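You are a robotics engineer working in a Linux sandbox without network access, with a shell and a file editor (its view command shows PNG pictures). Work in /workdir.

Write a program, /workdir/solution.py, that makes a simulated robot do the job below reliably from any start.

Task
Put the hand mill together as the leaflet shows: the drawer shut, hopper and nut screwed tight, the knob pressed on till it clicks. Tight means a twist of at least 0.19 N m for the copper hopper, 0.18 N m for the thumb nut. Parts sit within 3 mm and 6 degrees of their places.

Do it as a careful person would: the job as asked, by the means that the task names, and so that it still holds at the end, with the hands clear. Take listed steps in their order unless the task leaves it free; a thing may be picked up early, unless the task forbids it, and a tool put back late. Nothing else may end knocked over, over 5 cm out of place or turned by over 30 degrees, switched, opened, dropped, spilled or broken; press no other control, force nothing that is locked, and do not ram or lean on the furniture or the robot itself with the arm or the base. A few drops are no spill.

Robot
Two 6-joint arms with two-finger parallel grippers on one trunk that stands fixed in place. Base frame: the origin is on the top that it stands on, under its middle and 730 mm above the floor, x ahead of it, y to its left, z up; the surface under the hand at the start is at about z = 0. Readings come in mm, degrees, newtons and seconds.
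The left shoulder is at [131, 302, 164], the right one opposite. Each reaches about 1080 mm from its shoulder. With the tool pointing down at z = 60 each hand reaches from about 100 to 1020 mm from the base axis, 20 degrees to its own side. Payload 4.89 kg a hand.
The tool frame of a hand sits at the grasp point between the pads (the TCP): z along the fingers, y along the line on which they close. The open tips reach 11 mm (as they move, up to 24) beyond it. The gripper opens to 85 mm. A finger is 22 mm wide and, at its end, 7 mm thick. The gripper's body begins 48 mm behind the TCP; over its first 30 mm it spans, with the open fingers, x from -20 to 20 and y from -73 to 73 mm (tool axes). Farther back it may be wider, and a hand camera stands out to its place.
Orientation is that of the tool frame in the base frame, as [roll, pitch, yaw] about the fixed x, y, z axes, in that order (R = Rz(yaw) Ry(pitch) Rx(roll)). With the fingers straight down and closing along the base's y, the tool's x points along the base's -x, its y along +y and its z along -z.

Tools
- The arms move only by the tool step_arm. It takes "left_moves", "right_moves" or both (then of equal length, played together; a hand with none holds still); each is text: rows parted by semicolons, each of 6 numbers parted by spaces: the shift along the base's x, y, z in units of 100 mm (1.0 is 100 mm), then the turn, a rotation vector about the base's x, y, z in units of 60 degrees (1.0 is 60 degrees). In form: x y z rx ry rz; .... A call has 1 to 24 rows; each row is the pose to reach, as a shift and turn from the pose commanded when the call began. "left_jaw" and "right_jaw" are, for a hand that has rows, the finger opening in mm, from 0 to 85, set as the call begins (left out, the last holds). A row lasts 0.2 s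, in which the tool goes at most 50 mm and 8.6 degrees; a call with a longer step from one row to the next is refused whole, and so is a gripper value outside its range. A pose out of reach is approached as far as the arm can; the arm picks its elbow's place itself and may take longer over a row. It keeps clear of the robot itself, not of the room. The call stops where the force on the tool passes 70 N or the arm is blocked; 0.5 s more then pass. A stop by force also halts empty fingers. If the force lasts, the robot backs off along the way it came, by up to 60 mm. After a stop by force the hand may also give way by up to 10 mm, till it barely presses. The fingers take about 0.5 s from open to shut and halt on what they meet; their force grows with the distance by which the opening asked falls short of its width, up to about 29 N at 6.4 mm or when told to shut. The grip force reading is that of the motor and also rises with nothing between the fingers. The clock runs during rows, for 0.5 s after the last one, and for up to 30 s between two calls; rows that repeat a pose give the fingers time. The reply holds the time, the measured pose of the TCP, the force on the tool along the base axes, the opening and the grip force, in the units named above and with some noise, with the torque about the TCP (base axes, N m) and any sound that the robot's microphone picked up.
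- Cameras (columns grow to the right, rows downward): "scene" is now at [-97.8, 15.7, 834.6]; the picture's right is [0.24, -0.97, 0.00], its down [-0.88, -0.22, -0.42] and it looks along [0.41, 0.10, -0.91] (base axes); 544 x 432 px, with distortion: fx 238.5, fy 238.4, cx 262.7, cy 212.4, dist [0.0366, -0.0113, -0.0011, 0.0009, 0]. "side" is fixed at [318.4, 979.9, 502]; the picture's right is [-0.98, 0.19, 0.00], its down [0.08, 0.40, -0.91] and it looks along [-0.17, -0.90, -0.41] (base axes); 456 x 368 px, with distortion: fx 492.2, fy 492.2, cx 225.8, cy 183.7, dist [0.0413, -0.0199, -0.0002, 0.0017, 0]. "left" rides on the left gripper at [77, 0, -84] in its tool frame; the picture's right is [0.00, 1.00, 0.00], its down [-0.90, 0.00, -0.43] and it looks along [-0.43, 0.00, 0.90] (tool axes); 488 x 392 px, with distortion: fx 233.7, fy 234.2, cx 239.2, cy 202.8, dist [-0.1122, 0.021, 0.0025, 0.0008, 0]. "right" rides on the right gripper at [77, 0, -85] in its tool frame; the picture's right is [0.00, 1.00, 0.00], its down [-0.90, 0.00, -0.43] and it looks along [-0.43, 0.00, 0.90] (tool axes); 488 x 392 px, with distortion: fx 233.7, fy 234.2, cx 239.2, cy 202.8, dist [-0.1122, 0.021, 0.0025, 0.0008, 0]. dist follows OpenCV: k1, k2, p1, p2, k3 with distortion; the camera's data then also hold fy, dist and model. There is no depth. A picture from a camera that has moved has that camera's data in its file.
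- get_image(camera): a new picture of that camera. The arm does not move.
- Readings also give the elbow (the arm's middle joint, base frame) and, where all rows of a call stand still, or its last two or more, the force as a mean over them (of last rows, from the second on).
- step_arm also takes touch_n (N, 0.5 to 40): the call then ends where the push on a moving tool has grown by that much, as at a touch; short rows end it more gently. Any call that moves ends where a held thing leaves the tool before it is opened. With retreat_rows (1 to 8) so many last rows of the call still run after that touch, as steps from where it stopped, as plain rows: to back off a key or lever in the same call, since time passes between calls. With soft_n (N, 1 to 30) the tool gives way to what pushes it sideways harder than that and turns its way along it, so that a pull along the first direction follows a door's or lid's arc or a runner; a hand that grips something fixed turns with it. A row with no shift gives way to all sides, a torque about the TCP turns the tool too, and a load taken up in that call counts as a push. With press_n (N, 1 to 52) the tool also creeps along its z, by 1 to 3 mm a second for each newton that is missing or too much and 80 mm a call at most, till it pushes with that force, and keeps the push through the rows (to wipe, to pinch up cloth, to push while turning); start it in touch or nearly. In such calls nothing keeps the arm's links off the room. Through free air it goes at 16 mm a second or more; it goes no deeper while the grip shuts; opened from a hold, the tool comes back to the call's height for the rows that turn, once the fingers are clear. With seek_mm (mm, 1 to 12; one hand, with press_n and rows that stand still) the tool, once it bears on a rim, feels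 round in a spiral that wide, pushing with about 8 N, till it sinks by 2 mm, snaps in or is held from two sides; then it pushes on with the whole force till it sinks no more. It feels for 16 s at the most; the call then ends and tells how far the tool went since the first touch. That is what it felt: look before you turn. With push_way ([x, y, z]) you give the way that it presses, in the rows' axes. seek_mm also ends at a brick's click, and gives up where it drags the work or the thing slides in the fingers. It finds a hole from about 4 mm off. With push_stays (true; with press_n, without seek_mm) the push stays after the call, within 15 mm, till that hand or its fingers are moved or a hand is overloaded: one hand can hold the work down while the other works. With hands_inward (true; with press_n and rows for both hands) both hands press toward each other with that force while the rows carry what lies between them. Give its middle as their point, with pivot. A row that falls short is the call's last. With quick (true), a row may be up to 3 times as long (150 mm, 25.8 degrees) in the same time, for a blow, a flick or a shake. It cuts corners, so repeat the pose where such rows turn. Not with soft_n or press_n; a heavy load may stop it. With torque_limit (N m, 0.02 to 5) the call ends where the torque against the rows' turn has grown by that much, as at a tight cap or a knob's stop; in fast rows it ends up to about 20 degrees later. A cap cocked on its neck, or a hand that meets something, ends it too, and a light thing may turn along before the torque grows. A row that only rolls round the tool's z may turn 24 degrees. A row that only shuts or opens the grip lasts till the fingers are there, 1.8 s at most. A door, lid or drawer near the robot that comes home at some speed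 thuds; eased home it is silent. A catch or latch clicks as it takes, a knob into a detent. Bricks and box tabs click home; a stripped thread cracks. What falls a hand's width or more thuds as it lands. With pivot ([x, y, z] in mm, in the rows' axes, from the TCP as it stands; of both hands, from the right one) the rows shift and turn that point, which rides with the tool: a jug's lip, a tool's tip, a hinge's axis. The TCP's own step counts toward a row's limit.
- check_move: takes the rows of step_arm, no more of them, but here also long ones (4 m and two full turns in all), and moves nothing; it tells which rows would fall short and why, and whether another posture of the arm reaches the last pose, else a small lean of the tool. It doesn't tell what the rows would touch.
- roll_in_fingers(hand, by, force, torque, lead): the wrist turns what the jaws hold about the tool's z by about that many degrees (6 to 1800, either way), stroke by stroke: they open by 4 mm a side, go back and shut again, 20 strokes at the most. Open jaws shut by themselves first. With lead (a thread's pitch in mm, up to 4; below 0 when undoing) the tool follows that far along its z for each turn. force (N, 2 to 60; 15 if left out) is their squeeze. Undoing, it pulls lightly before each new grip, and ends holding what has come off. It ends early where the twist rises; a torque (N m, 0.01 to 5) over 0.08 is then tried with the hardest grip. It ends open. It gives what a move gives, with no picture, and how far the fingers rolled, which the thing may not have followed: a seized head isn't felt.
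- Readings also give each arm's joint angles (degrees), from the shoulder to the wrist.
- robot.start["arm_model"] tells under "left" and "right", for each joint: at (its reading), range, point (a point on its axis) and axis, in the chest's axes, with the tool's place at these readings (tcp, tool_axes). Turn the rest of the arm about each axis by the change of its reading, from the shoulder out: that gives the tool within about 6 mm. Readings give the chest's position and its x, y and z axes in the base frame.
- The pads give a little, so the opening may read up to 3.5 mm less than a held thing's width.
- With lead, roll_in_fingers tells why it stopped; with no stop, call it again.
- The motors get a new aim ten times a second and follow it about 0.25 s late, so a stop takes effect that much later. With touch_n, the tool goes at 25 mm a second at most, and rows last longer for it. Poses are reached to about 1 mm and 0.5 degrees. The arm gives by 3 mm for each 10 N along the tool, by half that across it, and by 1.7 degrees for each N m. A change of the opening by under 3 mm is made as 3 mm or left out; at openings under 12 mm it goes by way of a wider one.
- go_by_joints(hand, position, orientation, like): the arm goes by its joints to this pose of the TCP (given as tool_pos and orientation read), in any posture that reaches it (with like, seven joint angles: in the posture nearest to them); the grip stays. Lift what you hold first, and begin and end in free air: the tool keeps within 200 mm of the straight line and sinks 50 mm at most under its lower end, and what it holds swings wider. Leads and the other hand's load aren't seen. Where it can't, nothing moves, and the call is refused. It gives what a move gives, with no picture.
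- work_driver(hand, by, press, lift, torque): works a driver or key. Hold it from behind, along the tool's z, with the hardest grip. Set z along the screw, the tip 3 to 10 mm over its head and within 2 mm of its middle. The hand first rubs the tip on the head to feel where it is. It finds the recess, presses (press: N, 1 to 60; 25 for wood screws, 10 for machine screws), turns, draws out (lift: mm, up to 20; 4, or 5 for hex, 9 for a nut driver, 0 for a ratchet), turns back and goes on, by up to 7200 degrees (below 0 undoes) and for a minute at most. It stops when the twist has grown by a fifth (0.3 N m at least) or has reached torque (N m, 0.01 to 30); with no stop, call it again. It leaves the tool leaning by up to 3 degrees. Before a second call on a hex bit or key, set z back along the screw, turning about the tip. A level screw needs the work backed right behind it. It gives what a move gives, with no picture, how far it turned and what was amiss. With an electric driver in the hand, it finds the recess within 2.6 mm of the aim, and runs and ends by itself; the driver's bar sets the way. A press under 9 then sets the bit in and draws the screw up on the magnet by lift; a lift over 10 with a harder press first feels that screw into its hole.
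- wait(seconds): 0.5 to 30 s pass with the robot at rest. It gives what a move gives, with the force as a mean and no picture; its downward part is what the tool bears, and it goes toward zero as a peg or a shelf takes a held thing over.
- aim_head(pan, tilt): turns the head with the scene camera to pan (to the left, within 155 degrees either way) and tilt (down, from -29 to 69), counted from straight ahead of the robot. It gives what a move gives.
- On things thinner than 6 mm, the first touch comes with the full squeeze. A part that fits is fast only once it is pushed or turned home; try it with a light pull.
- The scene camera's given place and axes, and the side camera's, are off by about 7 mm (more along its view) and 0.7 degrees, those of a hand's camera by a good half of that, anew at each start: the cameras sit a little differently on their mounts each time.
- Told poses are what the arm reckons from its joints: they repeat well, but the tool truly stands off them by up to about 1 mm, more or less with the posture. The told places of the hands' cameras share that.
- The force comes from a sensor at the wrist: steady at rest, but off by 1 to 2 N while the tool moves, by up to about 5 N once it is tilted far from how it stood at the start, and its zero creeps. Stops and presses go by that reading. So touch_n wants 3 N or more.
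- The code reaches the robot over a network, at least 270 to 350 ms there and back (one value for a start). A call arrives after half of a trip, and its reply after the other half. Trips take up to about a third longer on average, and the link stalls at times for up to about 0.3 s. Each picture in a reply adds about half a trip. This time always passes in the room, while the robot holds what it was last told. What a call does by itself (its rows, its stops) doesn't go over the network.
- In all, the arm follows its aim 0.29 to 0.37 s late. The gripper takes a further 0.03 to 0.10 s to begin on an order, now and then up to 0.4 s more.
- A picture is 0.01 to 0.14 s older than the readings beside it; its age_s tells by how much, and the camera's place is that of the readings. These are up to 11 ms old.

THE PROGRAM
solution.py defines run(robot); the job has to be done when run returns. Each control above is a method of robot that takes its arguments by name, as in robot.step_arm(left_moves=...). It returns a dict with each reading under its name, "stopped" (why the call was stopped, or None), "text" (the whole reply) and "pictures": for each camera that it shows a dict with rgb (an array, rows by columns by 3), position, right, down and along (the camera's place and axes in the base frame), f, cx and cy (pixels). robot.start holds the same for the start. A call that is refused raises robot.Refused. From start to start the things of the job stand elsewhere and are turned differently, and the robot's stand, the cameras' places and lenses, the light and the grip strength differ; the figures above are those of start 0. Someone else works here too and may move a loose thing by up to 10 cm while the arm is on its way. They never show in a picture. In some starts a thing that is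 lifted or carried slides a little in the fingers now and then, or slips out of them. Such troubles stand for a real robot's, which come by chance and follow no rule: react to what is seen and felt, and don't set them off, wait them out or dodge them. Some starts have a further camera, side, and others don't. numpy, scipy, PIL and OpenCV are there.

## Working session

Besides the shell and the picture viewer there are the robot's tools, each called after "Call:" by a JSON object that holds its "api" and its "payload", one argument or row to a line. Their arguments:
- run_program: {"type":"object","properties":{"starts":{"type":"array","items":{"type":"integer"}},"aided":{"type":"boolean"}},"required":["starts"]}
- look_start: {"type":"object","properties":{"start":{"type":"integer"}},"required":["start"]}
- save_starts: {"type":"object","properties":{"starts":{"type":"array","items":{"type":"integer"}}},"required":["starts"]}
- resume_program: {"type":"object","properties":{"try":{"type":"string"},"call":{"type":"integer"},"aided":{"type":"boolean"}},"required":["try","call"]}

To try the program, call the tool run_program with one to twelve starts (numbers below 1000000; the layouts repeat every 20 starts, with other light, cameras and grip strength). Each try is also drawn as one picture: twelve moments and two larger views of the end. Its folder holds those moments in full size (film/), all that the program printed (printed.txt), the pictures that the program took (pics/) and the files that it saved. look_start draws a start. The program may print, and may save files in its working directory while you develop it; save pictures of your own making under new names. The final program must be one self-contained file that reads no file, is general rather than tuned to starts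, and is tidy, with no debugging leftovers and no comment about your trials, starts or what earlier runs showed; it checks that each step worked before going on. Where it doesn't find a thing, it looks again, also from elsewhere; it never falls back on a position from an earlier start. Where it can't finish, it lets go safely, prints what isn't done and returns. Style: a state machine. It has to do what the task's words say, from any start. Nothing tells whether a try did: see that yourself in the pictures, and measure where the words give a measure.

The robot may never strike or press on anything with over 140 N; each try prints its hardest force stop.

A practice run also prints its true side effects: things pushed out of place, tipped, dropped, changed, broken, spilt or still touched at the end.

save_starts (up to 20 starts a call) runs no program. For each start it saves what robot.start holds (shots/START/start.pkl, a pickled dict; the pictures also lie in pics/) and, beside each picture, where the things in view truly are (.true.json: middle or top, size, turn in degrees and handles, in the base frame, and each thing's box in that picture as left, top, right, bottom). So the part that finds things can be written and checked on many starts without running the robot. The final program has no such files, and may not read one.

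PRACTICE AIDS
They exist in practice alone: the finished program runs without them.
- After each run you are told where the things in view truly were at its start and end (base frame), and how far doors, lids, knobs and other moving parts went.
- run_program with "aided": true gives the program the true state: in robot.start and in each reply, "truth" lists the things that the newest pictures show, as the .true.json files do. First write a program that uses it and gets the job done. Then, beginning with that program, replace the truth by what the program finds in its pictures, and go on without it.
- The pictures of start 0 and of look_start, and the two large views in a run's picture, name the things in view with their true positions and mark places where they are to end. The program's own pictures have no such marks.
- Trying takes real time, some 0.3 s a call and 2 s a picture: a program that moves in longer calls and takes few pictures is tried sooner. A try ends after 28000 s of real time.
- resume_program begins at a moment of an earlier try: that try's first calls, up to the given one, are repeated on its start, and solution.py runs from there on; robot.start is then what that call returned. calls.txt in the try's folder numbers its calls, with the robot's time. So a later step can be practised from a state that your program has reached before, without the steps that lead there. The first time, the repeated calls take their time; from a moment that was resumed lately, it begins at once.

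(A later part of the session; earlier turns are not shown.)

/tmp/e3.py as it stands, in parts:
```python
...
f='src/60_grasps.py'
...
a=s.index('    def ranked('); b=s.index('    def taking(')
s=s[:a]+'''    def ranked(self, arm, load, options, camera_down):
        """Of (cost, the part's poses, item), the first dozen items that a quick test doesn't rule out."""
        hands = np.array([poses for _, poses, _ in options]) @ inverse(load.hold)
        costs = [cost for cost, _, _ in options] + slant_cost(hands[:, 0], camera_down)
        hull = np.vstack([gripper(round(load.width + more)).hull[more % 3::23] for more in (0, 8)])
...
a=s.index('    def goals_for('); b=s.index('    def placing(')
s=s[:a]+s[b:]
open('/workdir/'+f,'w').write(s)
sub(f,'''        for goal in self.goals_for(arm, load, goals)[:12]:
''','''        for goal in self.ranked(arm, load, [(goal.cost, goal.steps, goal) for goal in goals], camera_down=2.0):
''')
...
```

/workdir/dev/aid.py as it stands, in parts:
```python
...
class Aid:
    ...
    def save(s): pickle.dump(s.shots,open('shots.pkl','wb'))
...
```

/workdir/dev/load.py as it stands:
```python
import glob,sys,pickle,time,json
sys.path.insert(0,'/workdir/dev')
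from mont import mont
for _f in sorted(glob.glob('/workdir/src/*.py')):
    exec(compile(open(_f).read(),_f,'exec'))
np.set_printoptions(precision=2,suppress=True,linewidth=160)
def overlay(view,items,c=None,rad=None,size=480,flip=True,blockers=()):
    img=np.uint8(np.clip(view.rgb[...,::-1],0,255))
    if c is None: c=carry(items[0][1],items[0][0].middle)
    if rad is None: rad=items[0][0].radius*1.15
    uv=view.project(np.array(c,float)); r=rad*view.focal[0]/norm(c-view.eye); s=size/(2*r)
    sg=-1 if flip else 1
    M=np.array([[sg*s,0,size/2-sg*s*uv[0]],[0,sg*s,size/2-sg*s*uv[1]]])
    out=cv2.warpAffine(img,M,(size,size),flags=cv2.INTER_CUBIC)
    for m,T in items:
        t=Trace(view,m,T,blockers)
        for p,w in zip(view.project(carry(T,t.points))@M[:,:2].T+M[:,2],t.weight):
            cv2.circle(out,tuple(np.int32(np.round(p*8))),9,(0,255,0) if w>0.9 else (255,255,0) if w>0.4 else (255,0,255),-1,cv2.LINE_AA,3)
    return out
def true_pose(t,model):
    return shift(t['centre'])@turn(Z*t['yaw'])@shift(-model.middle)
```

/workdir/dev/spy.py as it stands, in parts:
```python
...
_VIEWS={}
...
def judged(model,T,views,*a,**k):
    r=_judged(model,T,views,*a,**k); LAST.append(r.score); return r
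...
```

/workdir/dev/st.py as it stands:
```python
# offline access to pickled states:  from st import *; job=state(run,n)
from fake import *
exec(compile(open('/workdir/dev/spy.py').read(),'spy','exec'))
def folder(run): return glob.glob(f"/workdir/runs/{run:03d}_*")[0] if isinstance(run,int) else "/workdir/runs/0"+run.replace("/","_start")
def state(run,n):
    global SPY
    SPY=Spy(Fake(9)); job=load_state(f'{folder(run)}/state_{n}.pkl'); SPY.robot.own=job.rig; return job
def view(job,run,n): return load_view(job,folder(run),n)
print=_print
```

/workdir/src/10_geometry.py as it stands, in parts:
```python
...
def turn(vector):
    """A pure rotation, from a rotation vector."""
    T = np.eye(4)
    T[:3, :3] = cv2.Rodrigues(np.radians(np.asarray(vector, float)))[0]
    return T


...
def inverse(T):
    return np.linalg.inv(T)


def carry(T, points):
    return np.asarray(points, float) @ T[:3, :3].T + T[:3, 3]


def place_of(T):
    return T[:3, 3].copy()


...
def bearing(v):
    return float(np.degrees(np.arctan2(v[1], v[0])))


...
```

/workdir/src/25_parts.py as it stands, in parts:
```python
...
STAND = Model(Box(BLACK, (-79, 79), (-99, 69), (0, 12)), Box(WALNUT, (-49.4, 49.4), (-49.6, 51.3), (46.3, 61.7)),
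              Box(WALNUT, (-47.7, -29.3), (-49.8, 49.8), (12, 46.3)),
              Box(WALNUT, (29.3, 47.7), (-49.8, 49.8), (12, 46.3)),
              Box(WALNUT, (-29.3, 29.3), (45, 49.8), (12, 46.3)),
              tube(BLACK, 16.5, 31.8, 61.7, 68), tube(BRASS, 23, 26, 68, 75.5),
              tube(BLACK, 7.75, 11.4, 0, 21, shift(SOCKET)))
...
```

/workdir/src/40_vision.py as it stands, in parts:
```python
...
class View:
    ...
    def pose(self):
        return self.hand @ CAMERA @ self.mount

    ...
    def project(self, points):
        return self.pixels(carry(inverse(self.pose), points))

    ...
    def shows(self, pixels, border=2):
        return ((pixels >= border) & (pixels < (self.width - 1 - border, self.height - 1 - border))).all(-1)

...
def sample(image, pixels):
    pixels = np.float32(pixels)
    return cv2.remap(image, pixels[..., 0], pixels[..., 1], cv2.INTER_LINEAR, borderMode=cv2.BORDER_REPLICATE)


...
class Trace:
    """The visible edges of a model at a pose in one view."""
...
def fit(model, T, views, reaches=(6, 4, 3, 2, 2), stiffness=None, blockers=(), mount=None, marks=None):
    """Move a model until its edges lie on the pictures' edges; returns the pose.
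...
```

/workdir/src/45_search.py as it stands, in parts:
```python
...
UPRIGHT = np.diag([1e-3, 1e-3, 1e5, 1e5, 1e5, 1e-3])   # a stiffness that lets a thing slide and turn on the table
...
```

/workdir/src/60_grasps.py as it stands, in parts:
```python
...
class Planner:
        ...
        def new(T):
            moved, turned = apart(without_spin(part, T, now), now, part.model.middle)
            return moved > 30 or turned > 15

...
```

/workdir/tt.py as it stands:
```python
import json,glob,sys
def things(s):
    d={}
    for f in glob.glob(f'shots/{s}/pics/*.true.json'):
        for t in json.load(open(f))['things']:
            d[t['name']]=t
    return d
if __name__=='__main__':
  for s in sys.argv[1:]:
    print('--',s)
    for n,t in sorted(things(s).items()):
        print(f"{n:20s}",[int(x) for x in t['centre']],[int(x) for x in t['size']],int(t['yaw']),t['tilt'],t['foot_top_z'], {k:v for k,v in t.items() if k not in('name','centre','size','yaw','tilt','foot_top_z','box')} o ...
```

```bash
cd /workdir; ls runs/048_start55 | grep view | sed 's/view_//;s/.pkl//' | sort -n | head -50 | tr '\n' ' '; ls runs/048_start55/pics | head -12; cat src/40_vision*; grep -n "STAND" src/25_parts*
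```

```text
3 4 7 9 11 13 15 17 19 21 24 27 29 31 33 35 37 39 41 44 47 49 51 54 56 58 60 62 65 67 69 71 73 77 80 82 84 86 90 92 94 98 101 103 105 107 110 112 115 117 000_left.json
000_left.png
000_right.json
000_right.png
000_scene.json
000_scene.png
000_side.json
000_side.png
003_left.json
003_left.png
004_right.json
004_right.png
# ======================================================================================
# Vision: models are laid over pictures and moved until their edges meet the pictures'.
# ======================================================================================

class View:
    """A picture from a hand's camera.

    `mount` is a correction of the camera's place on the hand that all its pictures share; `screens`
    are the (model, pose) pairs that stood in its sight when it was taken.
    """

    def __init__(self, picture, hand, mount, screens):
        self.raw = np.array(picture['rgb'], np.uint8)
        self.height, self.width = self.raw.shape[:2]
        self.focal = np.array([picture['f'], picture.get('fy', picture['f'])])
        self.centre = np.array([picture['cx'], picture['cy']])
        self.lens = np.array(picture.get('dist', np.zeros(5)), float)
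        self.hand, self.mount, self.screens = hand, mount, screens

    @functools.lru_cache(20)
    def blurred(self, width):
        return cv2.GaussianBlur(np.float32(self.raw), (0, 0), np.hypot(0.5, 0.4 * width))

    @property
    def rgb(self):
        return self.blurred(0)

    @property
    def pose(self):
        return self.hand @ CAMERA @ self.mount

    @property
    def eye(self):
        return place_of(self.pose)

    def pixels(self, local):
        """Pixels of points given in the camera's own frame."""
        k1, k2, p1, p2, k3 = self.lens
        depth = np.maximum(local[..., 2], 1e-3)
        x, y = np.clip(local[..., 0] / depth, -2, 2), np.clip(local[..., 1] / depth, -2, 2)
        r2 = x * x + y * y
        scale = 1 + r2 * (k1 + r2 * (k2 + r2 * k3))
        scale = np.where(r2 > 3.5, 10, scale)
        bent = np.stack([x * scale + 2 * p1 * x * y + p2 * (r2 + 2 * x * x),
                         y * scale + 2 * p2 * x * y + p1 * (r2 + 2 * y * y)], -1)
        return bent * self.focal + self.centre

    def project(self, points):
        return self.pixels(carry(inverse(self.pose), points))

    def rays(self, pixels):
        K = np.array([[self.focal[0], 0, self.centre[0]], [0, self.focal[1], self.centre[1]], [0, 0, 1]])
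        flat = cv2.undistortPointsIter(np.float64(pixels).reshape(-1, 1, 2), K, self.lens, None, None, (3, 20, 1e-6))
        return unit(np.insert(flat.reshape(-1, 2), 2, 1, axis=1)) @ self.pose[:3, :3].T

    def shows(self, pixels, border=2):
        return ((pixels >= border) & (pixels < (self.width - 1 - border, self.height - 1 - border))).all(-1)

    def unblocked(self, points, blockers):
        """Which points the robot and the (model, pose) pairs in `blockers` leave in sight."""
        sight = points - self.eye
        return depths_to(self.screens + list(blockers), self.eye, unit(sight)) > np.linalg.norm(sight, axis=1) - 1


def depths_to(things, eye, rays):
    """How far each ray goes before it meets one of the (model, pose) pairs."""
    depths = np.full(len(rays), np.inf)
    for model, T in things:
        middle = carry(T, model.middle) - eye
        near = np.flatnonzero(middle @ middle - (rays @ middle) ** 2 < model.radius ** 2)
        if len(near):
            depths[near] = np.minimum(depths[near], model.cast(carry(inverse(T), eye), rays[near] @ T[:3, :3])[0])
    return depths


def sample(image, pixels):
    pixels = np.float32(pixels)
    return cv2.remap(image, pixels[..., 0], pixels[..., 1], cv2.INTER_LINEAR, borderMode=cv2.BORDER_REPLICATE)


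def warmth_of(rgb):
    return (rgb[..., 0] - rgb[..., 2]) / (rgb[..., 0] + rgb[..., 2] + 16)


def likeness(rgb, stuff):
    """From 0 to 1: how well colours suit a material."""
    warmth, yellowness = warmth_of(rgb), (rgb[..., 1] - rgb[..., 2]) / (rgb[..., 0] + rgb[..., 2] + 16)
    return np.exp(-0.5 * (((warmth - stuff[..., 0]) / 0.17) ** 2 + ((yellowness - warmth * stuff[..., 2]) / 0.05) ** 2))


def steepness(change):
    """The size of a change of colour, with more weight on hue than on light."""
    return np.sqrt(change.mean(-1) ** 2 + (change[..., 0] - change[..., 2]) ** 2
                   + 4 * (change[..., 1] - change[..., ::2].mean(-1)) ** 2)


class Trace:
    """The visible edges of a model at a pose in one view."""

    def __init__(self, view, model, T, blockers=(), fineness=30):
        self.view = view
        pixel = norm(carry(T, model.middle) - view.eye) / view.focal[0]
        spacing = float(np.sqrt(2) ** np.round(2 * np.log2(max(2.2 * pixel, model.radius / fineness))))
        found = model.contour(carry(inverse(T), view.eye), spacing)
        points = carry(T, found[0])
        keep = view.shows(view.project(points)) & view.unblocked(points, blockers)
        self.points, self.tangents, self.across, self.weight, self.inside, self.outside = (a[keep] for a in found)

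    def image(self, T):
        """Per edge point: its pixel, and the directions along the edge and out of it."""
        view, L = self.view, inverse(self.view.pose) @ T
        pixels = view.pixels(carry(L, self.points))
        along = unit(view.pixels(carry(L, self.points + 0.1 * self.tangents)) - pixels)
        outward = view.pixels(carry(L, self.points + 0.1 * self.across)) - pixels
        normals = along[:, ::-1] * (1, -1)
        return pixels, along, normals * np.where((outward * normals).sum(1) < 0, -1, 1)[:, None]

    def matches(self, T, reach):
        """Per edge point: pixel, outward normal, offset of the picture's edge along it, and its merit."""
        view = self.view
        pixels, along, normals = self.image(T)
        steps = np.arange(-reach - 1.5, reach + 1.6, 0.5)
        lines = pixels[:, None] + steps[:, None] * normals[:, None]
        rgb = sum(sample(view.rgb, lines + side * along[:, None]) for side in (-1, 0, 1)) / 3

        slope = steepness(rgb[:, :-2] - rgb[:, 2:])
        left, middle, right = slope[:, 1:-3], slope[:, 2:-2], slope[:, 3:-1]
        inner, outer, steps = rgb[:, :-6], rgb[:, 6:], steps[3:-3]
        strength = middle / ((inner + outer).mean(2) / 2 + 25)
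        merit = strength / (strength + EDGE_HALF) * ((middle >= left) & (middle > right))
        merit *= self.agreement(inner, outer) * (view.shows(lines[:, :-6], 1) & view.shows(lines[:, 6:], 1))

        rows = np.arange(len(pixels))
        best = (merit * np.exp(-0.5 * (steps / reach) ** 2)).argmax(1)
        a, b, c = left[rows, best], middle[rows, best], right[rows, best]
        offset = steps[best] + 0.5 * np.clip(0.5 * (c - a) / np.maximum(2 * b - a - c, 1e-9), -0.5, 0.5)
        return pixels, normals, offset, merit[rows, best]

    def agreement(self, inner, outer):
        """How well the colours on the two sides of an edge suit the materials expected there."""
        warmer, lighter = (self.inside - self.outside).T[:2, :, None]
        plain = abs(warmer) > 0.05 + 0.4 * np.maximum(self.inside, self.outside)[:, :1]
        by_warmth = (warmth_of(inner) - warmth_of(outer)) * np.sign(warmer) / (0.03 + 0.15 * abs(warmer))
        by_light = np.where((inner - outer).sum(2) * lighter > 0, 1, 0.3)
        return np.where(plain, np.clip(by_warmth, 0.1, 1), np.where(abs(lighter) > 0.27, by_light, 1))


EDGE_HALF = 0.05  # the edge strength that counts as half an edge


def small_move(x):
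    return shift(x[:3]) @ turn(x[3:])


def fit(model, T, views, reaches=(6, 4, 3, 2, 2), stiffness=None, blockers=(), mount=None, marks=None):
    """Move a model until its edges lie on the pictures' edges; returns the pose.

    `stiffness` (6 x 6) holds the pose near T: shifts of the model's middle, then turns, in base
    axes. If the views' `mount` is given, it is refined too, in place; `marks` is then a model of
    something on the hand that shows in all of them.
    """
    start, size = T, 6 if mount is None else 12
    prior = np.eye(size) * 0.02
    prior[:6, :6] = np.eye(6) * 1e-3 if stiffness is None else stiffness
    for reach in reaches:
        traces = [t for t in (Trace(v, model, T, blockers) for v in views) if len(t.points) > 5]
        fixed = [Trace(v, marks, v.hand) for v in views] if marks else []
        for _ in range(2 if traces else 0):
            middle = carry(T, model.middle)
            rows = [edge_rows(t, T, reach, middle) for t in traces] + [edge_rows(t, t.view.hand, reach) for t in fixed]
            J, wanted, trust = map(np.concatenate, zip(*rows))
            J, x = J[:, :size], np.zeros(size)
            off = np.r_[middle - carry(start, model.middle), turn_vector(T @ inverse(start)), x[6:]]
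            for scale in (reach, reach / 2, reach / 4):
                w = trust / (1 + ((wanted - J @ x) / scale) ** 2) ** 2
                x = np.linalg.solve(J.T @ (J * w[:, None]) + prior, J.T @ (w * wanted) - prior @ off)
            T = shift(middle) @ small_move(x[:6]) @ shift(-middle) @ T
            if mount is not None:
                mount[:] = mount @ small_move(x[6:])
    return T


def edge_rows(trace, T, reach, middle=None):
    """Per edge point: how it moves along its normal with each unknown, how far it should, and the trust in that.

    The unknowns are the model's move about its middle, if it has one, and the camera's move.
    """
    view, camera = trace.view, trace.view.pose
    pixels, normals, offset, merit = trace.matches(T, reach)
    points = carry(T, trace.points)
    local = carry(inverse(camera), points)
    slope = np.column_stack([((view.pixels(local + 0.01 * e) - pixels) * normals).sum(1) * 100 for e in (X, Y, Z)])
    pull = slope @ camera[:3, :3].T
    own = np.zeros((len(points), 6))
    if middle is not None:
        own = np.hstack([pull, np.radians(np.cross(points - middle, pull))])
    return np.hstack([own, -slope, -np.radians(np.cross(local, slope))]), offset, merit ** 2 * trace.weight


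def edge_score(model, T, views, blockers=(), credit=None):
    """From 0 to 1: how much of the model's visible edges the pictures show where they should be.

    `credit` gives, for a view, how much an edge counts at each pixel.
    """
    got = total = 0.0
    for view in views:
        trace = Trace(view, model, T, blockers)
        if len(trace.points) > 5:
            pixels, normals, offset, merit = trace.matches(T, 2)
            found, soft = (pixels + normals * offset[:, None])[:, None], view.blurred(2)
            across, along = (steepness(sample(soft, found + step) - sample(soft, found - step))[:, 0]
                             for step in (0.7 * normals[:, None], 0.7 * normals[:, None, ::-1] * (1, -1)))
            merit = merit ** 2 / (merit ** 2 + (0.4 * (1 - merit)) ** 2)
            merit *= (across / np.hypot(across, along + 1e-6)) ** 6
            if credit:
                merit *= sample(credit(view), found)[:, 0]
            got += trace.weight @ (merit * np.exp(-0.5 * (offset / 1.2) ** 2))
            total += trace.weight.sum()
    return got / (total + 5)


def colour_score(model, T, views, blockers=()):
    """From 0 to 1: how much of the model's visible surface shows the colour of its material, or glare on metal."""
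    found = []
    for view in views:
        eye = carry(inverse(T), view.eye)
        across = frame(model.middle, model.middle - eye, X)
        grid = np.linspace(-model.radius, model.radius, 24)
        rays = unit(carry(across, [(x, y, 0) for x in grid for y in grid]) - eye)
        depths, solids = model.cast(eye, rays)
        met = solids >= 0
        points = carry(T, eye + rays[met] * depths[met, None])
        pixels = view.project(points)
        seen = view.shows(pixels) & view.unblocked(points, blockers)
        if seen.any():
            rgb = sample(view.rgb, pixels[None, seen])[0]
            glare = np.interp(rgb[:, 0], (215, 240), (0, 0.6)) * (model.main_stuff in METALS)
            found.append(np.maximum(likeness(rgb, model.stuffs[solids[met][seen]]), glare))
    return float(np.concatenate(found).mean()) if found else 0.0


def hole_score(model, T, views):
    """From 0 to 1: how well the pictures agree that the model's underside has a dark hole and its top has none."""
    votes = [0.5]
    spots = np.array([0 * Z] + [8 * heading(a) for a in range(0, 360, 30)])
    for view, (level, facing) in itertools.product(views, ((0, -1), (model.high[2], 1))):
        points = carry(T, spots + Z * level)
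        if angle_between(T[:3, 2] * facing, view.eye - points[0]) < 50 and view.unblocked(points[:1], ())[0]:
            light = sample(view.rgb, view.project(points)[None])[0, :, 0]
            dark = np.clip((0.85 - light[0] / (np.percentile(light[1:], 25) + 1)) / 0.25, 0, 1)
            votes += [dark if facing < 0 else 1 - dark] * 3
    return float(np.mean(votes))
11:STAND = Model(Box(BLACK, (-79, 79), (-99, 69), (0, 12)), Box(WALNUT, (-49.4, 49.4), (-49.6, 51.3), (46.3, 61.7)),
```

```bash
cd /workdir; cat src/25_parts*; cat src/15_stuff*; cat dev/fake.py | head -80
```

```text
# ======================================================================================
# The things on the table. A part's frame has its origin under its axis, and z up as in the mill.
# ======================================================================================

BOARD_TOP = 12.0
BOARD = Model(Box(BLUE, (-130, 130), (-310, 310), (0, BOARD_TOP)))
LEAFLET = Model(Box(PAPER, (0, 2), (-210, 210), (0, 297), shift(0, 0, 6) @ turn(30 * Y)))   # origin: under its foot
EASEL = Model(Box(PAPER, (0, 120), (-210, 210), (-8, 299), shift(0, 0, 6) @ turn(30 * Y)))   # with what props it up

SOCKET = np.array([66.0, -30.0, 12.0])
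STAND = Model(Box(BLACK, (-79, 79), (-99, 69), (0, 12)), Box(WALNUT, (-49.4, 49.4), (-49.6, 51.3), (46.3, 61.7)),
              Box(WALNUT, (-47.7, -29.3), (-49.8, 49.8), (12, 46.3)),
              Box(WALNUT, (29.3, 47.7), (-49.8, 49.8), (12, 46.3)),
              Box(WALNUT, (-29.3, 29.3), (45, 49.8), (12, 46.3)),
              tube(BLACK, 16.5, 31.8, 61.7, 68), tube(BRASS, 23, 26, 68, 75.5),
              tube(BLACK, 7.75, 11.4, 0, 21, shift(SOCKET)))
DRAWER = Model(Box(BEECH, (-27.9, -25), (-36, 53.9), (0, 32)), Box(BEECH, (25, 27.9), (-36, 53.9), (0, 32)),
               Box(BEECH, (-25, 25), (51.2, 53.9), (0, 32)), Box(BEECH, (-25, 25), (-36, 51.2), (0, 3)),
               Box(BEECH, (-30.6, 30.6), (-41.6, -36), (0, 34.7)),
               Lathe(BRASS, [(0, 0), (4, 0), (4, 5.7), (8.2, 5.7), (8.2, 19), (0, 19)],
                     shift(0, -41.6, 19) @ turn(90 * X)))
SPINDLE = Model(Lathe(STEEL, [(0, 0), (15.8, 0), (15.8, 5), (6.1, 26.5), (6.1, 80.5), (4.1, 80.5), (4.1, 98),
                              (2.9, 98), (2.9, 110), (0, 110)]))
RING = Model(tube(CERAMIC, 16.9, 22.45, 0, 23.4))
HOPPER = Model(tube(COPPER, 26.4, 28.85, 0, 59.4))
LID = Model(Lathe(WALNUT, [(6.5, 0), (25.8, 0), (25.8, 6), (28.6, 6), (28.6, 17.7), (6.5, 17.7)]))
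COLLAR = Model(tube(BRASS, 5.2, 15.7, 0, 9.8))
CRANK_PIN = np.array([78.0, 0.0, 9.0])
CRANK = Model(Box(RED, (-10.9, 10.9), (-10.9, 10.9), (0, 9)), Box(BLACK, (-3.6, 3.6), (-3.6, 3.6), (-0.05, 9.05)),
              Box(RED, (10.9, 86.6), (-6.9, 6.9), (1, 8.5)), rod(STEEL, 2.6, -0.5, 12, shift(CRANK_PIN)))
NUT = Model(Lathe(BRASS, [(0, 11), (3.3, 11), (3.3, 0), (12.9, 0), (12.9, 11.8), (10.9, 14.4), (6, 16.3), (0, 17)]))
KNOB = Model(Lathe(BEECH, [(0, 13), (3.3, 13), (3.3, 0), (10.8, 0), (10.8, 13), (13.6, 16.7), (14, 26.7), (7, 31.2),
                           (0, 32)]))
BRUSH = Model(rod(BEECH, 6.8, 0, 49.7), rod(STEEL, 6.9, 49.7, 57.8),
              Lathe(BRISTLE, [(0, 57.8), (6.85, 57.8), (9.1, 74.8), (0, 74.8)]))


@dataclass(frozen=True, eq=False)
class Hold:
    """A line on which the pads can meet a part. In the frame `at` it runs along z, and the pads close along y."""
    width: float
    span: tuple      # where the line begins and ends
    heights: tuple   # the points on it to take the part by, best first
    at: np.ndarray = field(default_factory=lambda: np.eye(4))


@dataclass(frozen=True, eq=False)
class Part:
    name: str
    model: Model
    seat: tuple          # where it belongs, in the stand's frame
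    entry: tuple         # from the seat to where it is let go, to the mouth of its fit, and to free air
    holds: tuple         # the first is for setting it in; the others only serve to shift it
    rests: tuple         # the turns in which it can lie on a flat top: upright, a quarter turn from that, others
    round: bool = True
    blind: bool = False  # only a blind hole tells its underside from its top

    @property
    def width(self):
        return self.holds[0].width


def about_y(*angles):
    return tuple(Y * angle for angle in angles)


def above(*heights):
    return tuple(Z * height for height in heights)


# In the order of the leaflet.
PARTS = {part.name: part for part in (
    Part('drawer', DRAWER, (0, -13.9, 12), tuple(np.array([(0, -41, 0.8), (0, -98, 0.8), (0, -98, 20)])),
         (Hold(56, (0, 32), (18,), shift(0, -20, 0) @ turn(90 * Z)),
          Hold(32, (-28, 28), (20, -20), frame((0, 0, 16), X, Y))),
         (Y * 0, X * -90, Y * 90, Y * -90, Y * 180), round=False),
    Part('spindle', SPINDLE, (0, 0, 62), above(0, 16, 26), (Hold(12.2, (28, 80), (62, 50)),), about_y(0, 97)),
    Part('ring', RING, (0, 0, 68), above(0, 11, 114), (Hold(45, (0, 24), (18, 13)),), about_y(0, 90)),
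    Part('hopper', HOPPER, (0, 0, 68), above(6, 11, 114), (Hold(58, (0, 60), (52, 40)),), about_y(0, 90)),
    Part('lid', LID, (0, 0, 122), above(0, 52, 62), (Hold(57.6, (6, 17.8), (13,)),), about_y(0, 90, 180)),
    Part('collar', COLLAR, (0, 0, 142), above(0, 32, 42), (Hold(31.8, (0, 9.5), (5.5,)),), about_y(0, 90)),
    Part('crank', CRANK, (0, 0, 151.5), above(0, 23, 33),
         (Hold(22, (0, 9), (5.5,)), Hold(13.8, (1, 8.5), (5.5,), shift(33, 0, 0)),
          Hold(5.2, (1.5, 12), (6,), shift(CRANK_PIN) @ turn(90 * Z)),
          Hold(9, (-11, 11), (3, -3), frame((0, 0, 4.5), Y, X))),
         (Y * 0, Y * -90, X * 90, X * -90, Y * 187.7), round=False),
    Part('nut', NUT, (0, 0, 160.5), above(6, 14, 30), (Hold(26, (0, 13), (7,)),), about_y(0, 90, 180), blind=True),
    Part('knob', KNOB, (CRANK_PIN[0], 0, 160.5), above(0, 15, 32), (Hold(28, (17, 27), (22,)),), about_y(0, 81, 180)),
    Part('brush', BRUSH, tuple(SOCKET), above(0, 24, 34), (Hold(13.8, (0, 57), (44, 36)),), about_y(0, 88)))}
# Materials, as (warmth, lightness, hue).
# Warmth is (red - blue) / (red + blue); hue tells where green lies between them.
BRASS, COPPER, RED = (0.64, 0.5, 0.68), (0.57, 0.3, 0.32), (0.54, 0.3, 0.08)
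WALNUT, BEECH, BRISTLE = (0.42, 0.3, 0.37), (0.38, 0.5, 0.53), (0.2, 0.12, 0.4)
BLACK, CERAMIC, STEEL = (0.0, 0.08, 0.5), (0.03, 0.8, 0.5), (0.02, 0.45, 0.5)
PAPER, BLUE, BACKDROP = (0.02, 0.85, 0.5), (-0.08, 0.55, 0.3), (0.02, 0.5, 0.5)
METALS = BRASS, COPPER, STEEL
from load import *
exec(open('/workdir/dev/aid.py').read()); exec(open('/workdir/dev/const9.py').read())
class Fake:
    """kinematic stand-in: jumps to the last row"""
    class Refused(Exception): pass
    def __init__(s,n):
        s.start=pickle.load(open(f'/workdir/shots/{n}/start.pkl','rb'))
        T={}
        for f in glob.glob(f'/workdir/shots/{n}/pics/*.true.json'):
            d=json.load(open(f))
            for t in (d if isinstance(d,list) else d['things']): T[t['name']]=t
        T.setdefault('blue board',dict(name='blue board',centre=T['hand mill stand']['centre'],yaw=-90))
        s.start['truth']=list(T.values())
        s.own=Rig(s); s.rows=0
    def reply(s): return dict(s.own.readings,stopped=None,text='')
    def step_arm(s,**k):
        for arm in s.own.arms:
            m=k.get(arm.name+'_moves')
            if m:
                s.rows+=m.count(';')+1
                r=np.array(m.split(';')[-1].split(),float); T=turn(r[3:]*60)@arm.pose; T[:3,3]=place_of(arm.pose)+r[:3]*100
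                put(arm,T,k.get(arm.name+'_jaw',arm.gap))
        return s.reply()
    def check_move(s,**k): return s.reply()
    def get_image(s,camera): return dict(s.reply(),pictures=s.start['pictures'])
def put(arm,T,gap=85):
    q=arm.linkage.posture(T); r=arm.rig.readings; h=arm.name
    r[h+'_tool_pos']=place_of(T); r[h+'_orientation']=Rotation.from_matrix(T[:3,:3]).as_euler('xyz',degrees=True); r[h+'_joint angles']=np.insert(q,2,0); r[h+'_finger_gap']=gap
```

```bash
cd /workdir; python3 -c "
from PIL import Image
ims=[Image.open(f'runs/048_start55/pics/{n}.png').convert('RGB') for n in ['003_left','004_right','015_left','019_left']]
W=Image.new('RGB',(976,784))
for i,m in enumerate(ims): W.paste(m,(488*(i%2),392*(i//2)))
W.save('/tmp/a.png')"; python3 tt.py 15 | head -20; for r in 047 046 048; do grep -h "#4 board\|#[0-9] board\|#1[0-9] board" runs/${r}_start*/log.txt | cut -c1-150; done
```

```text
-- 15
cone spindle         [438, 328, 49] [32, 32, 110] -67 44 [-5.0, 104.0] 
copper hopper        [376, 248, 42] [58, 58, 60] 61 0 [12.0, 72.0] 
crank knob           [354, -251, 28] [28, 28, 32] -42 0 [12.0, 44.0] 
grinding ring        [297, 337, 24] [45, 45, 24] -13 0 [12.0, 36.0] 
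hand mill leaflet    [527, -189, 133] [420, 193, 265] -92 0 [0.0, 265.0] 
hand mill stand      [228, 54, 50] [160, 170, 76] 104 0 [12.0, 88.0] 
hopper lid           [372, -97, 21] [58, 58, 18] -7 0 [12.0, 30.0] 
lunch jar leaflet    [527, 270, 133] [420, 193, 265] -90 0 [0.0, 265.0] 
mill brush           [190, -218, 51] [19, 19, 77] -90 0 [12.0, 89.0] 
mill crank           [248, -157, 23] [98, 22, 21] -90 0 [12.0, 33.0] 
setting collar       [286, -267, 13] [32, 32, 10] 37 36 [-4.0, 30.0] 
spice drawer         [202, 200, 30] [62, 116, 35] -90 0 [12.0, 47.0] 
thumb nut            [107, -92, 9] [26, 26, 17] -80 0 [0.0, 17.0] 
    #4 board [292.7, -56.6, -0.0] err [-7.1, -7.1, -0.2] tilt 0/0 yaw 0.3 [0.57, 0.57, 0.57, 0.6, 0.6, 0.53]
    #4 board [250.9, -51.5, -0.0] err [4.0, 4.2, -0.2] tilt 0/0 yaw -0.1 [0.43, 0.43, 0.45, 0.42, 0.37, 0.42]
    #4 board [351.4, 91.0, 0.0] err [-0.7, 3.2, -0.3] tilt 0/0 yaw -0.2 [0.58, 0.58, 0.59, 0.58, 0.58, 0.45]
    #4 board [339.8, -14.9, -0.0] err [5.7, -5.4, -0.3] tilt 0/0 yaw -0.5 [0.25, 0.24, 0.11, 0.38, 0.26, 0.28]
    #4 board [298.7, -96.3, -0.0] err [-1.4, 4.0, -0.3] tilt 0/0 yaw 0.3 [0.72, 0.72, 0.72, 0.66, 0.66, 0.65]
    #4 board [349.1, 100.5, -0.0] err [-2.5, -0.0, -0.3] tilt 0/0 yaw 0.3 [0.45, 0.45, 0.45, 0.53, 0.54, 0.54]
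    #4 board [305.5, -50.8, -0.0] err [-6.4, -1.9, -0.3] tilt 0/0 yaw 0.2 [0.44, 0.36, 0.41, 0.46, 0.36, 0.46]
    #4 board [250.8, -46.8, 0.0] err [3.0, -10.1, -0.2] tilt 0/0 yaw -0.1 [0.45, 0.45, 0.44, 0.32, 0.32, 0.29]
    #4 board [351.5, 86.5, 0.0] err [1.8, -4.4, -0.2] tilt 0/0 yaw -0.1 [0.54, 0.54, 0.54, 0.47, 0.47, 0.36]
    #4 board [341.8, -10.4, -0.0] err [3.9, -3.0, -0.2] tilt 0/0 yaw -0.5 [0.42, 0.43, 0.42, 0.47, 0.47, 0.37]
    #4 board [297.8, -100.3, 0.0] err [-1.3, 1.1, -0.2] tilt 0/0 yaw 0.1 [0.63, 0.63, 0.63, 0.54, 0.55, 0.55]
    #4 board [350.5, 2.0, 0.0] err [0.4, -1.3, -0.2] tilt 0/0 yaw 0.3 [0.47, 0.47, 0.47, 0.63, 0.63, 0.45]
    #4 board [346.4, -45.7, 0.0] err [-2.5, 4.6, -0.2] tilt 0/0 yaw -0.4 [0.48, 0.48, 0.48, 0.42, 0.46, 0.42]
    #4 board [292.9, -56.4, -0.0] err [-7.0, -7.0, -0.2] tilt 0/0 yaw 0.3 [0.58, 0.58, 0.58, 0.6, 0.6, 0.53]
    #4 board [250.8, -51.5, -0.0] err [4.0, 4.2, -0.2] tilt 0/0 yaw -0.0 [0.43, 0.43, 0.45, 0.42, 0.38, 0.42]
    #4 board [245.8, 47.1, 0.0] err [-3.6, -5.2, -0.2] tilt 0/0 yaw -0.0 [0.6, 0.6, 0.6, 0.59, 0.59, 0.48]
    #4 board [351.4, 91.0, -0.0] err [-0.8, 3.0, -0.3] tilt 0/0 yaw -0.1 [0.59, 0.59, 0.59, 0.58, 0.58, 0.46]
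    #4 board [339.8, -14.9, -0.0] err [5.7, -5.4, -0.3] tilt 0/0 yaw -0.5 [0.25, 0.24, 0.11, 0.38, 0.26, 0.28]
    #4 board [298.6, -95.2, 0.0] err [-1.4, 4.7, -0.2] tilt 0/0 yaw 0.1 [0.74, 0.74, 0.74, 0.67, 0.67, 0.67]
    #4 board [297.6, 47.9, 0.0] err [1.7, 4.0, -0.2] tilt 0/0 yaw 0.6 [0.56, 0.57, 0.56, 0.47, 0.47, 0.47]
    #4 board [300.1, 100.9, 0.0] err [0.6, 4.6, -0.3] tilt 0/0 yaw 0.4 [0.57, 0.56, 0.56, 0.57, 0.57, 0.57]
    #4 board [347.9, -54.3, 0.0] err [-2.3, -1.8, -0.3] tilt 0/0 yaw 0.2 [0.64, 0.64, 0.64, 0.62, 0.62, 0.62]
    #4 board [253.7, -53.2, 0.0] err [2.8, -0.4, -0.2] tilt 0/0 yaw 0.2 [0.7, 0.7, 0.7, 0.49, 0.49, 0.55]
    #4 board [246.3, 50.7, 0.0] err [-3.2, -9.2, -0.2] tilt 0/0 yaw 0.1 [0.65, 0.65, 0.65, 0.56, 0.56, 0.56]
    #4 board [297.3, -54.0, 0.0] err [-2.5, -2.4, -0.2] tilt 0/0 yaw -0.2 [0.59, 0.59, 0.59, 0.42, 0.28, 0.49]
    #4 board [249.5, -52.5, -0.0] err [-0.2, -3.7, -0.2] tilt 0/0 yaw -0.2 [0.68, 0.68, 0.68, 0.57, 0.57, 0.57]
    #4 board [247.6, 51.5, 0.0] err [-22.6, -4.2, -0.3] tilt 0/0 yaw -179.2 [0.37, 0.37, 0.37, 0.39, 0.39, 0.4]
    #4 board [343.4, -11.1, -0.0] err [-2.2, -7.2, -0.2] tilt 0/0 yaw -0.5 [0.61, 0.61, 0.61, 0.49, 0.5, 0.28]
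    #4 board [288.6, 99.3, 0.0] err [-8.2, -10.5, -0.2] tilt 0/0 yaw 1.6 [0.41, 0.41, 0.41, 0.46, 0.49, 0.32]
    #4 board [351.4, -50.8, -0.0] err [0.8, -1.3, -0.3] tilt 0/0 yaw 0.4 [0.58, 0.58, 0.58, 0.58, 0.58, 0.38]
    #4 board [348.8, -51.7, -0.0] err [-1.2, -5.1, -0.2] tilt 0/0 yaw -0.2 [0.59, 0.59, 0.59, 0.52, 0.52, 0.52]
    #4 board [343.8, 56.4, -0.0] err [-5.4, -0.0, -0.3] tilt 0/0 yaw 0.8 [0.41, 0.41, 0.41, 0.55, 0.55, 0.54]
    #4 board [248.0, 54.2, -0.0] err [-1.3, -0.3, -0.2] tilt 0/0 yaw -0.2 [0.7, 0.7, 0.7, 0.55, 0.55, 0.55]
    #4 board [299.1, 8.6, -0.0] err [2.2, -6.8, -0.2] tilt 0/0 yaw -0.2 [0.46, 0.44, 0.44, 0.46, 0.46, 0.25]
    #4 board [291.5, -23.9, 0.0] err [-3.5, -1.8, -0.2] tilt 0/0 yaw 0.5 [0.66, 0.66, 0.66, 0.54, 0.54, 0.54]Traceback (most recent call last):
  File "<string>", line 3, in <module>
    ims=[Image.open(f'runs/048_start55/pics/{n}.png').convert('RGB') for n in ['003_left','004_right','015_left','019_left']]
         ~~~~~~~~~~^^^^^^^^^^^^^^^^^^^^^^^^^^^^^^^^^^
    fp = builtins.open(filename, "rb")
FileNotFoundError: [Errno 2] No such file or directory: 'runs/048_start55/pics/015_left.png'
```

View /tmp/a.png

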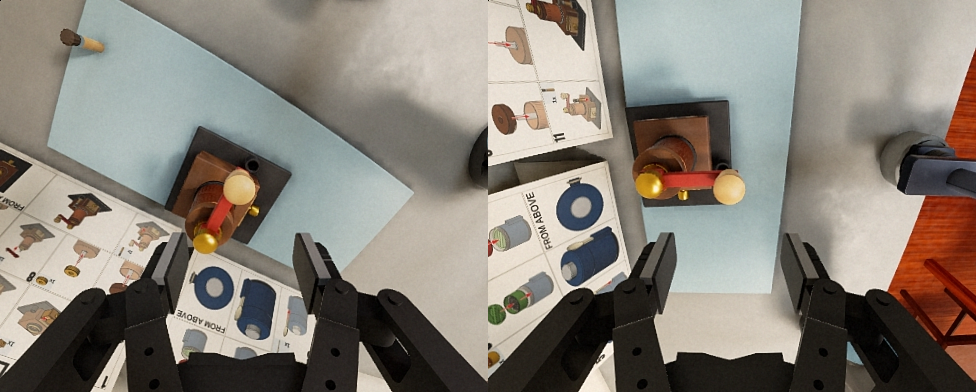

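```bash
cd /workdir/dev; export OMP_NUM_THREADS=1 OPENBLAS_NUM_THREADS=1; cat > t55.py <<'EOF'
from st import *
from PIL import Image
job=state('48/55',73)
vs=[view(job,'48/55',n) for n in (3,4,15,17,19,21)]
W=Image.new('RGB',(488*3,784))
for i,v in enumerate(vs): W.paste(Image.fromarray(v.raw),(488*(i%3),392*(i//3)))
W.save('/tmp/a.png')
EOF
python3 t55.py
```

```text
(no output)
```

View /tmp/a.png

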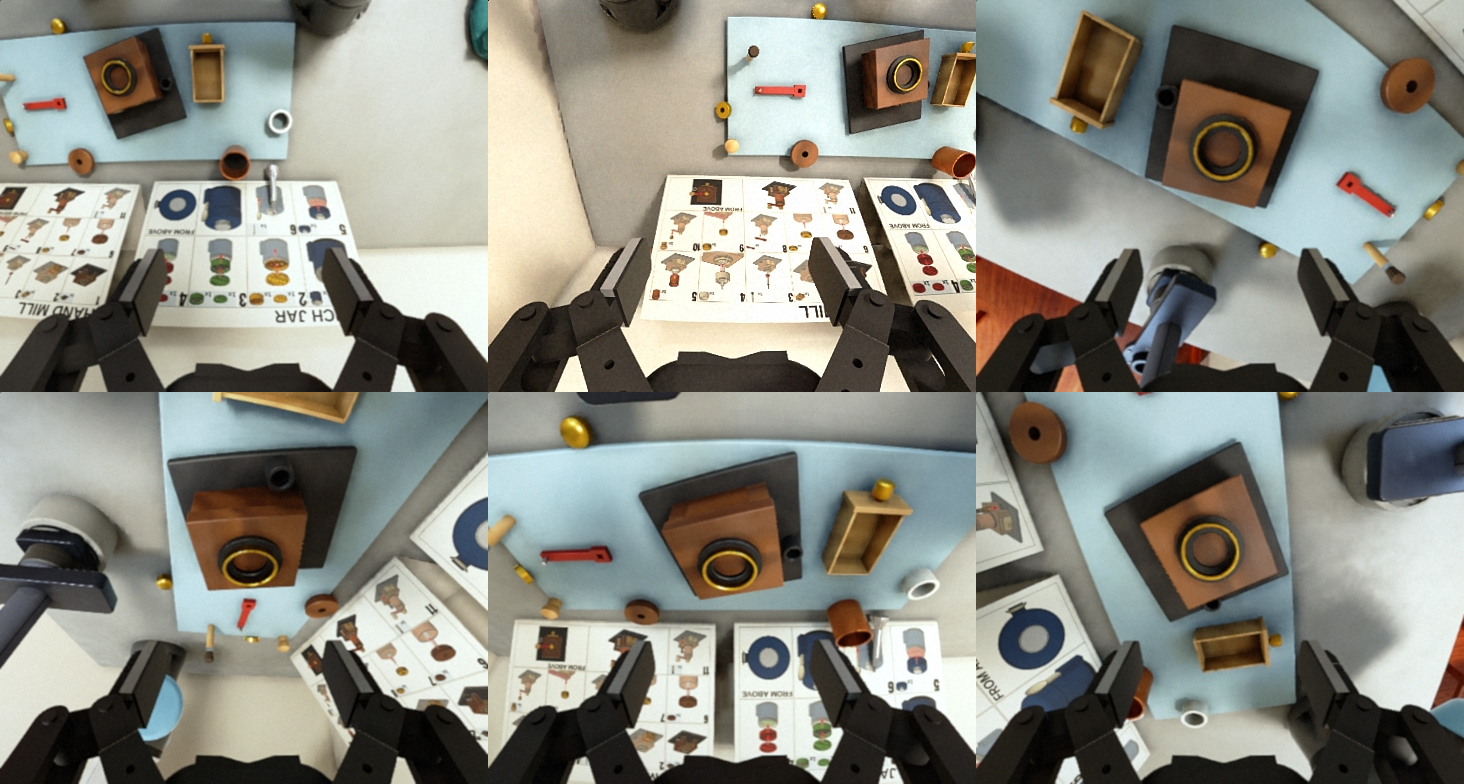

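```bash
cd /workdir/dev; export OMP_NUM_THREADS=1 OPENBLAS_NUM_THREADS=1; cat > t55.py <<'EOF'
from st import *
import time,sys
for run,n in (('48/55',73),('48/60',None),('48/57',None),('48/66',None),('48/68',None)):
    import st; st._VIEWS.clear()
    ns=sorted(int(f.split('_')[-1][:-4]) for f in glob.glob(folder(run)+'/state_*.pkl'))
    job=state(run,ns[1])
    vn=sorted(int(f.split('_')[-1][:-4]) for f in glob.glob(folder(run)+'/view_*.pkl'))
    vs=[view(job,run,k) for k in vn if k<=45]
    for arm in job.rig.arms[:1]:
        views=[v for v in vs if v.mount is arm.mount][1:]
        S=job.bench.pose('stand')
        views=[v for v in views if len(Trace(v,STAND,S).points)>60]
        t=time.time()
        print(run,arm.name,len(views),[round(judged(STAND,fit(STAND,S@turn(Z*a),views,(4,3,2),UPRIGHT),views).score,2) for a in range(0,360,90)],time.time()-t)
        t=time.time()
        print('  nofit',[round(judged(STAND,S@turn(Z*a),views).score,2) for a in range(0,360,90)],time.time()-t)
EOF
python3 t55.py
```

```text
48/55 left 8 [np.float64(0.54), np.float64(0.43), np.float64(0.74), np.float64(0.4)] 1.2468934059143066
  nofit [np.float64(0.52), np.float64(0.41), np.float64(0.7), np.float64(0.4)] 0.3147594928741455
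48/60 left 8 [np.float64(0.72), np.float64(0.4), np.float64(0.51), np.float64(0.4)] 1.288623571395874
  nofit [np.float64(0.71), np.float64(0.41), np.float64(0.5), np.float64(0.39)] 0.3189964294433594
48/57 left 8 [np.float64(0.7), np.float64(0.43), np.float64(0.52), np.float64(0.41)] 1.3475539684295654
  nofit [np.float64(0.69), np.float64(0.42), np.float64(0.51), np.float64(0.41)] 0.31826186180114746
48/66 left 8 [np.float64(0.72), np.float64(0.45), np.float64(0.53), np.float64(0.41)] 1.286285638809204
  nofit [np.float64(0.7), np.float64(0.44), np.float64(0.51), np.float64(0.39)] 0.30690479278564453
48/68 left 8 [np.float64(0.71), np.float64(0.42), np.float64(0.53), np.float64(0.4)] 1.3206613063812256
  nofit [np.float64(0.68), np.float64(0.41), np.float64(0.5), np.float64(0.38)] 0.3207437992095947
```

```bash
cd /workdir; head -24 runs/048_start60/log.txt | cut -c1-220; head -22 runs/048_start66/log.txt | cut -c1-220; for n in $(seq 0 18); do python3 tt.py $n; done | awk '{print}' | grep -v "leaflet\|^--" | sed 's/.*\[\(-\?[0-9]*\), \(-\?[0-9]*\), \(-\?[0-9]*\)\] \[.*/\1 \2 \3/' | sort -n | head -12
```

```text
[SURVEY None] #0 t 0 cpu 0
    #4 board [288.6, 99.3, 0.0] err [-8.2, -10.5, -0.2] tilt 0/0 yaw 1.6 [0.41, 0.41, 0.41, 0.46, 0.49, 0.32]
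    #24 calib left [2.4, 1.2, 8.5] [-0.4, 0.7, 0.1] err [-0.6, 0.4, -0.2] tilt 0/0 yaw 0.4 sc 0.49 0.32 0.72
    #43 calib right [0.5, 2.5, -5.2] [-0.0, 0.4, 0.0] err [-0.2, 0.3, -0.2] tilt 0/0 yaw 0.6 sc 0.71
    leaflets ['leaflet -1', 'leaflet 1'] [0.83, 0.83, 0.83, 0.79, 0.79, 0.79]
    search {'drawer': 0.72, 'crank': 0.55, 'hopper': 0.49, 'brush': 0.62, 'lid': 0.77, 'ring': 0.58, 'knob': 0.47, 'collar': 0.4, 'nut': 0.65, 'spindle': 0.51}
    #43 note drawer [250.4, 252.5, 29.3] err [0.4, -0.5, -0.7] tilt 0/0 yaw 0.4 sc 0.21 0.46 0.47
    #43 note crank [446.8, 159.3, 10.5] err [-0.2, 0.3, -0.5] tilt 0/0 yaw 0.2 sc 
    #43 note hopper [-124.0, 397.8, 28.8] err [-524.0, 105.8, -13.2] tilt 90/0 sc 
    #43 note brush [235.0, -165.0, 49.4] err [1.0, 0.0, -1.6] tilt 0/0 sc 
    #43 note lid [309.1, -51.5, 20.8] err [0.1, 0.5, -0.2] tilt 0/0 sc 
    #43 note ring [258.1, 421.2, 21.4] err [0.1, -0.8, 0.4] tilt 27/27 sc 
    #43 note knob [139.0, -169.9, 13.3] err [-0.0, 0.1, -0.7] tilt 81/81 sc 
    #43 note collar [427.0, -211.3, 13.9] err [1.0, -1.3, 0.9] tilt 40/37 sc 
    #43 note nut [278.6, -161.7, 20.2] err [0.6, -0.7, -0.8] tilt 0/0 sc 
    #43 note spindle [196.9, 368.2, 67.0] err [-0.1, -0.8, -0.0] tilt 0/0 sc 
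Done: find everything
[TAKE drawer] #43 t 90 cpu 39
    plan ('drawer', 'left', 'lean', 0, 'open', 78, '')
    #47 refit drawer True err [0.6, -0.4, -0.6] tilt 0/0 yaw 0.4 sc 0.75
Hitch in the reckoning: KeyError('left_tool_pos')Traceback (most recent call last):
  File "solution.py", line 2484, in run
    state = getattr(self, state.name.lower())()
  File "solution.py", line 2762, in g
[SURVEY None] #0 t 0 cpu 0
    #4 board [343.8, 56.4, -0.0] err [-5.4, -0.0, -0.3] tilt 0/0 yaw 0.8 [0.41, 0.41, 0.41, 0.55, 0.55, 0.54]
    #24 calib left [2.1, 3.0, 3.5] [-0.1, 0.1, -0.3] err [0.3, 0.9, -0.3] tilt 0/0 yaw 0.2 sc 0.55 0.54 0.72
    #44 calib right [0.7, 0.4, 6.4] [0.2, 0.4, 0.7] err [-0.1, 0.7, -0.3] tilt 0/0 yaw -0.1 sc 0.75
    leaflets ['leaflet -1', 'leaflet 1'] [0.71, 0.71, 0.71, 0.71, 0.71, 0.71]
    search {'drawer': 0.62, 'crank': 0.61, 'hopper': 0.54, 'brush': 0.64, 'lid': 0.67, 'ring': 0.62, 'knob': 0.61, 'collar': 0.6, 'nut': 0.29, 'spindle': 0.5}
    #44 note drawer [302.0, 201.3, 29.4] err [-0.0, 1.3, -0.6] tilt 0/0 yaw 0.3 sc 0.02 0.01 0.02
    #44 note crank [344.8, -122.3, 22.5] err [-0.2, 0.7, -0.5] tilt 0/0 yaw -0.0 sc 
    #44 note hopper [422.4, 268.1, 41.7] err [-0.6, 2.1, -0.3] tilt 0/0 sc 
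    #44 note brush [289.4, -216.9, 49.4] err [-0.6, 1.1, -1.6] tilt 0/0 sc 
    #44 note lid [458.2, -121.8, 20.8] err [0.2, 1.2, -0.2] tilt 0/0 sc 
    #44 note ring [296.7, 304.8, 23.7] err [-0.3, 1.8, -0.3] tilt 0/0 sc 
    #44 note knob [205.8, -56.7, 15.6] err [-0.2, 1.3, -0.4] tilt 0/0 sc 
    #44 note collar [366.4, -251.2, 16.9] err [0.4, 0.8, -0.1] tilt 0/0 sc 
    #44 note nut [516.3, -220.6, 14.4] err [-1.7, 1.4, 5.4] tilt 78/178 sc 
    #51 note nut [518.3, -221.1, 8.8] err [0.3, 0.9, -0.2] tilt 173/178 sc 0.43 0.50 0.48
    #51 note spindle [433.3, 354.5, 67.0] err [-1.7, 1.5, 0.0] tilt 0/0 sc 
Done: find everything
[TAKE drawer] #51 t 139 cpu 34
    plan ('drawer', 'left', 'lean', 0, 'open', 78, '')
    #54 refit drawer True err [0.4, 1.0, -0.6] tilt 0/0 yaw 0.1 sc 0.73
Hitch in the reckoning: KeyError('left_tool_pos')Traceback (most recent call last):
44 -67 10
80 152 9
107 -92 9
111 -128 14
111 -180 15
115 -242 21
121 -137 17
131 62 28
139 -170 14
152 316 10
156 -372 9
157 -151 15
```

```bash
cd /workdir/dev; export OMP_NUM_THREADS=1 OPENBLAS_NUM_THREADS=1; cat > t55.py <<'EOF'
from st import *
import st
from PIL import Image
out=[]
for run in ('48/60','48/57','48/55'):
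    st._VIEWS.clear()
    ns=sorted(int(f.split('_')[-1][:-4]) for f in glob.glob(folder(run)+'/state_*.pkl'))
    job=state(run,ns[1])
    vn=sorted(int(f.split('_')[-1][:-4]) for f in glob.glob(folder(run)+'/view_*.pkl'))
    vs=[view(job,run,k) for k in vn if k<=45]
    B=job.bench.pose('board'); print(place_of(B),bearing(B[:3,0]))
    xs,ys=np.meshgrid(np.arange(-500,450,2.),np.arange(-800,800,2.),indexing='ij')
    P=np.stack([xs,ys,0*xs],-1).reshape(-1,3)+place_of(B)*(1,1,0)
    acc=[]
    for v in vs:
        px=v.project(P); ok=v.shows(px)&(carry(inverse(v.pose),P)[:,2]>50)&(px[:,1]<230)
        c=sample(v.rgb,px.reshape(xs.shape+(2,))).reshape(-1,3); c[~ok]=np.nan; acc.append(c)
    im=np.nan_to_num(np.nanmedian(acc,0)).reshape(xs.shape+(3,)).astype(np.uint8).copy()
    for x in (-420,-340,300): im[int((x+500)/2),:]=(0,255,0)
    for y in (-600,600): im[:,int((y+800)/2)]=(0,255,0)
    out.append(im[::-1,::-1])
Image.fromarray(np.vstack(out)).save('/tmp/a.png')
EOF
python3 t55.py 2>&1 | grep -v Warn
```

```text
  im=np.nan_to_num(np.nanmedian(acc,0)).reshape(xs.shape+(3,)).astype(np.uint8).copy()
[296.19 101.77  -0.  ] -0.5796371333269452
[345.59 -12.34  -0.  ] -2.192585987615822
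[250.22  50.35  -0.  ] 0.0632010823262666
```

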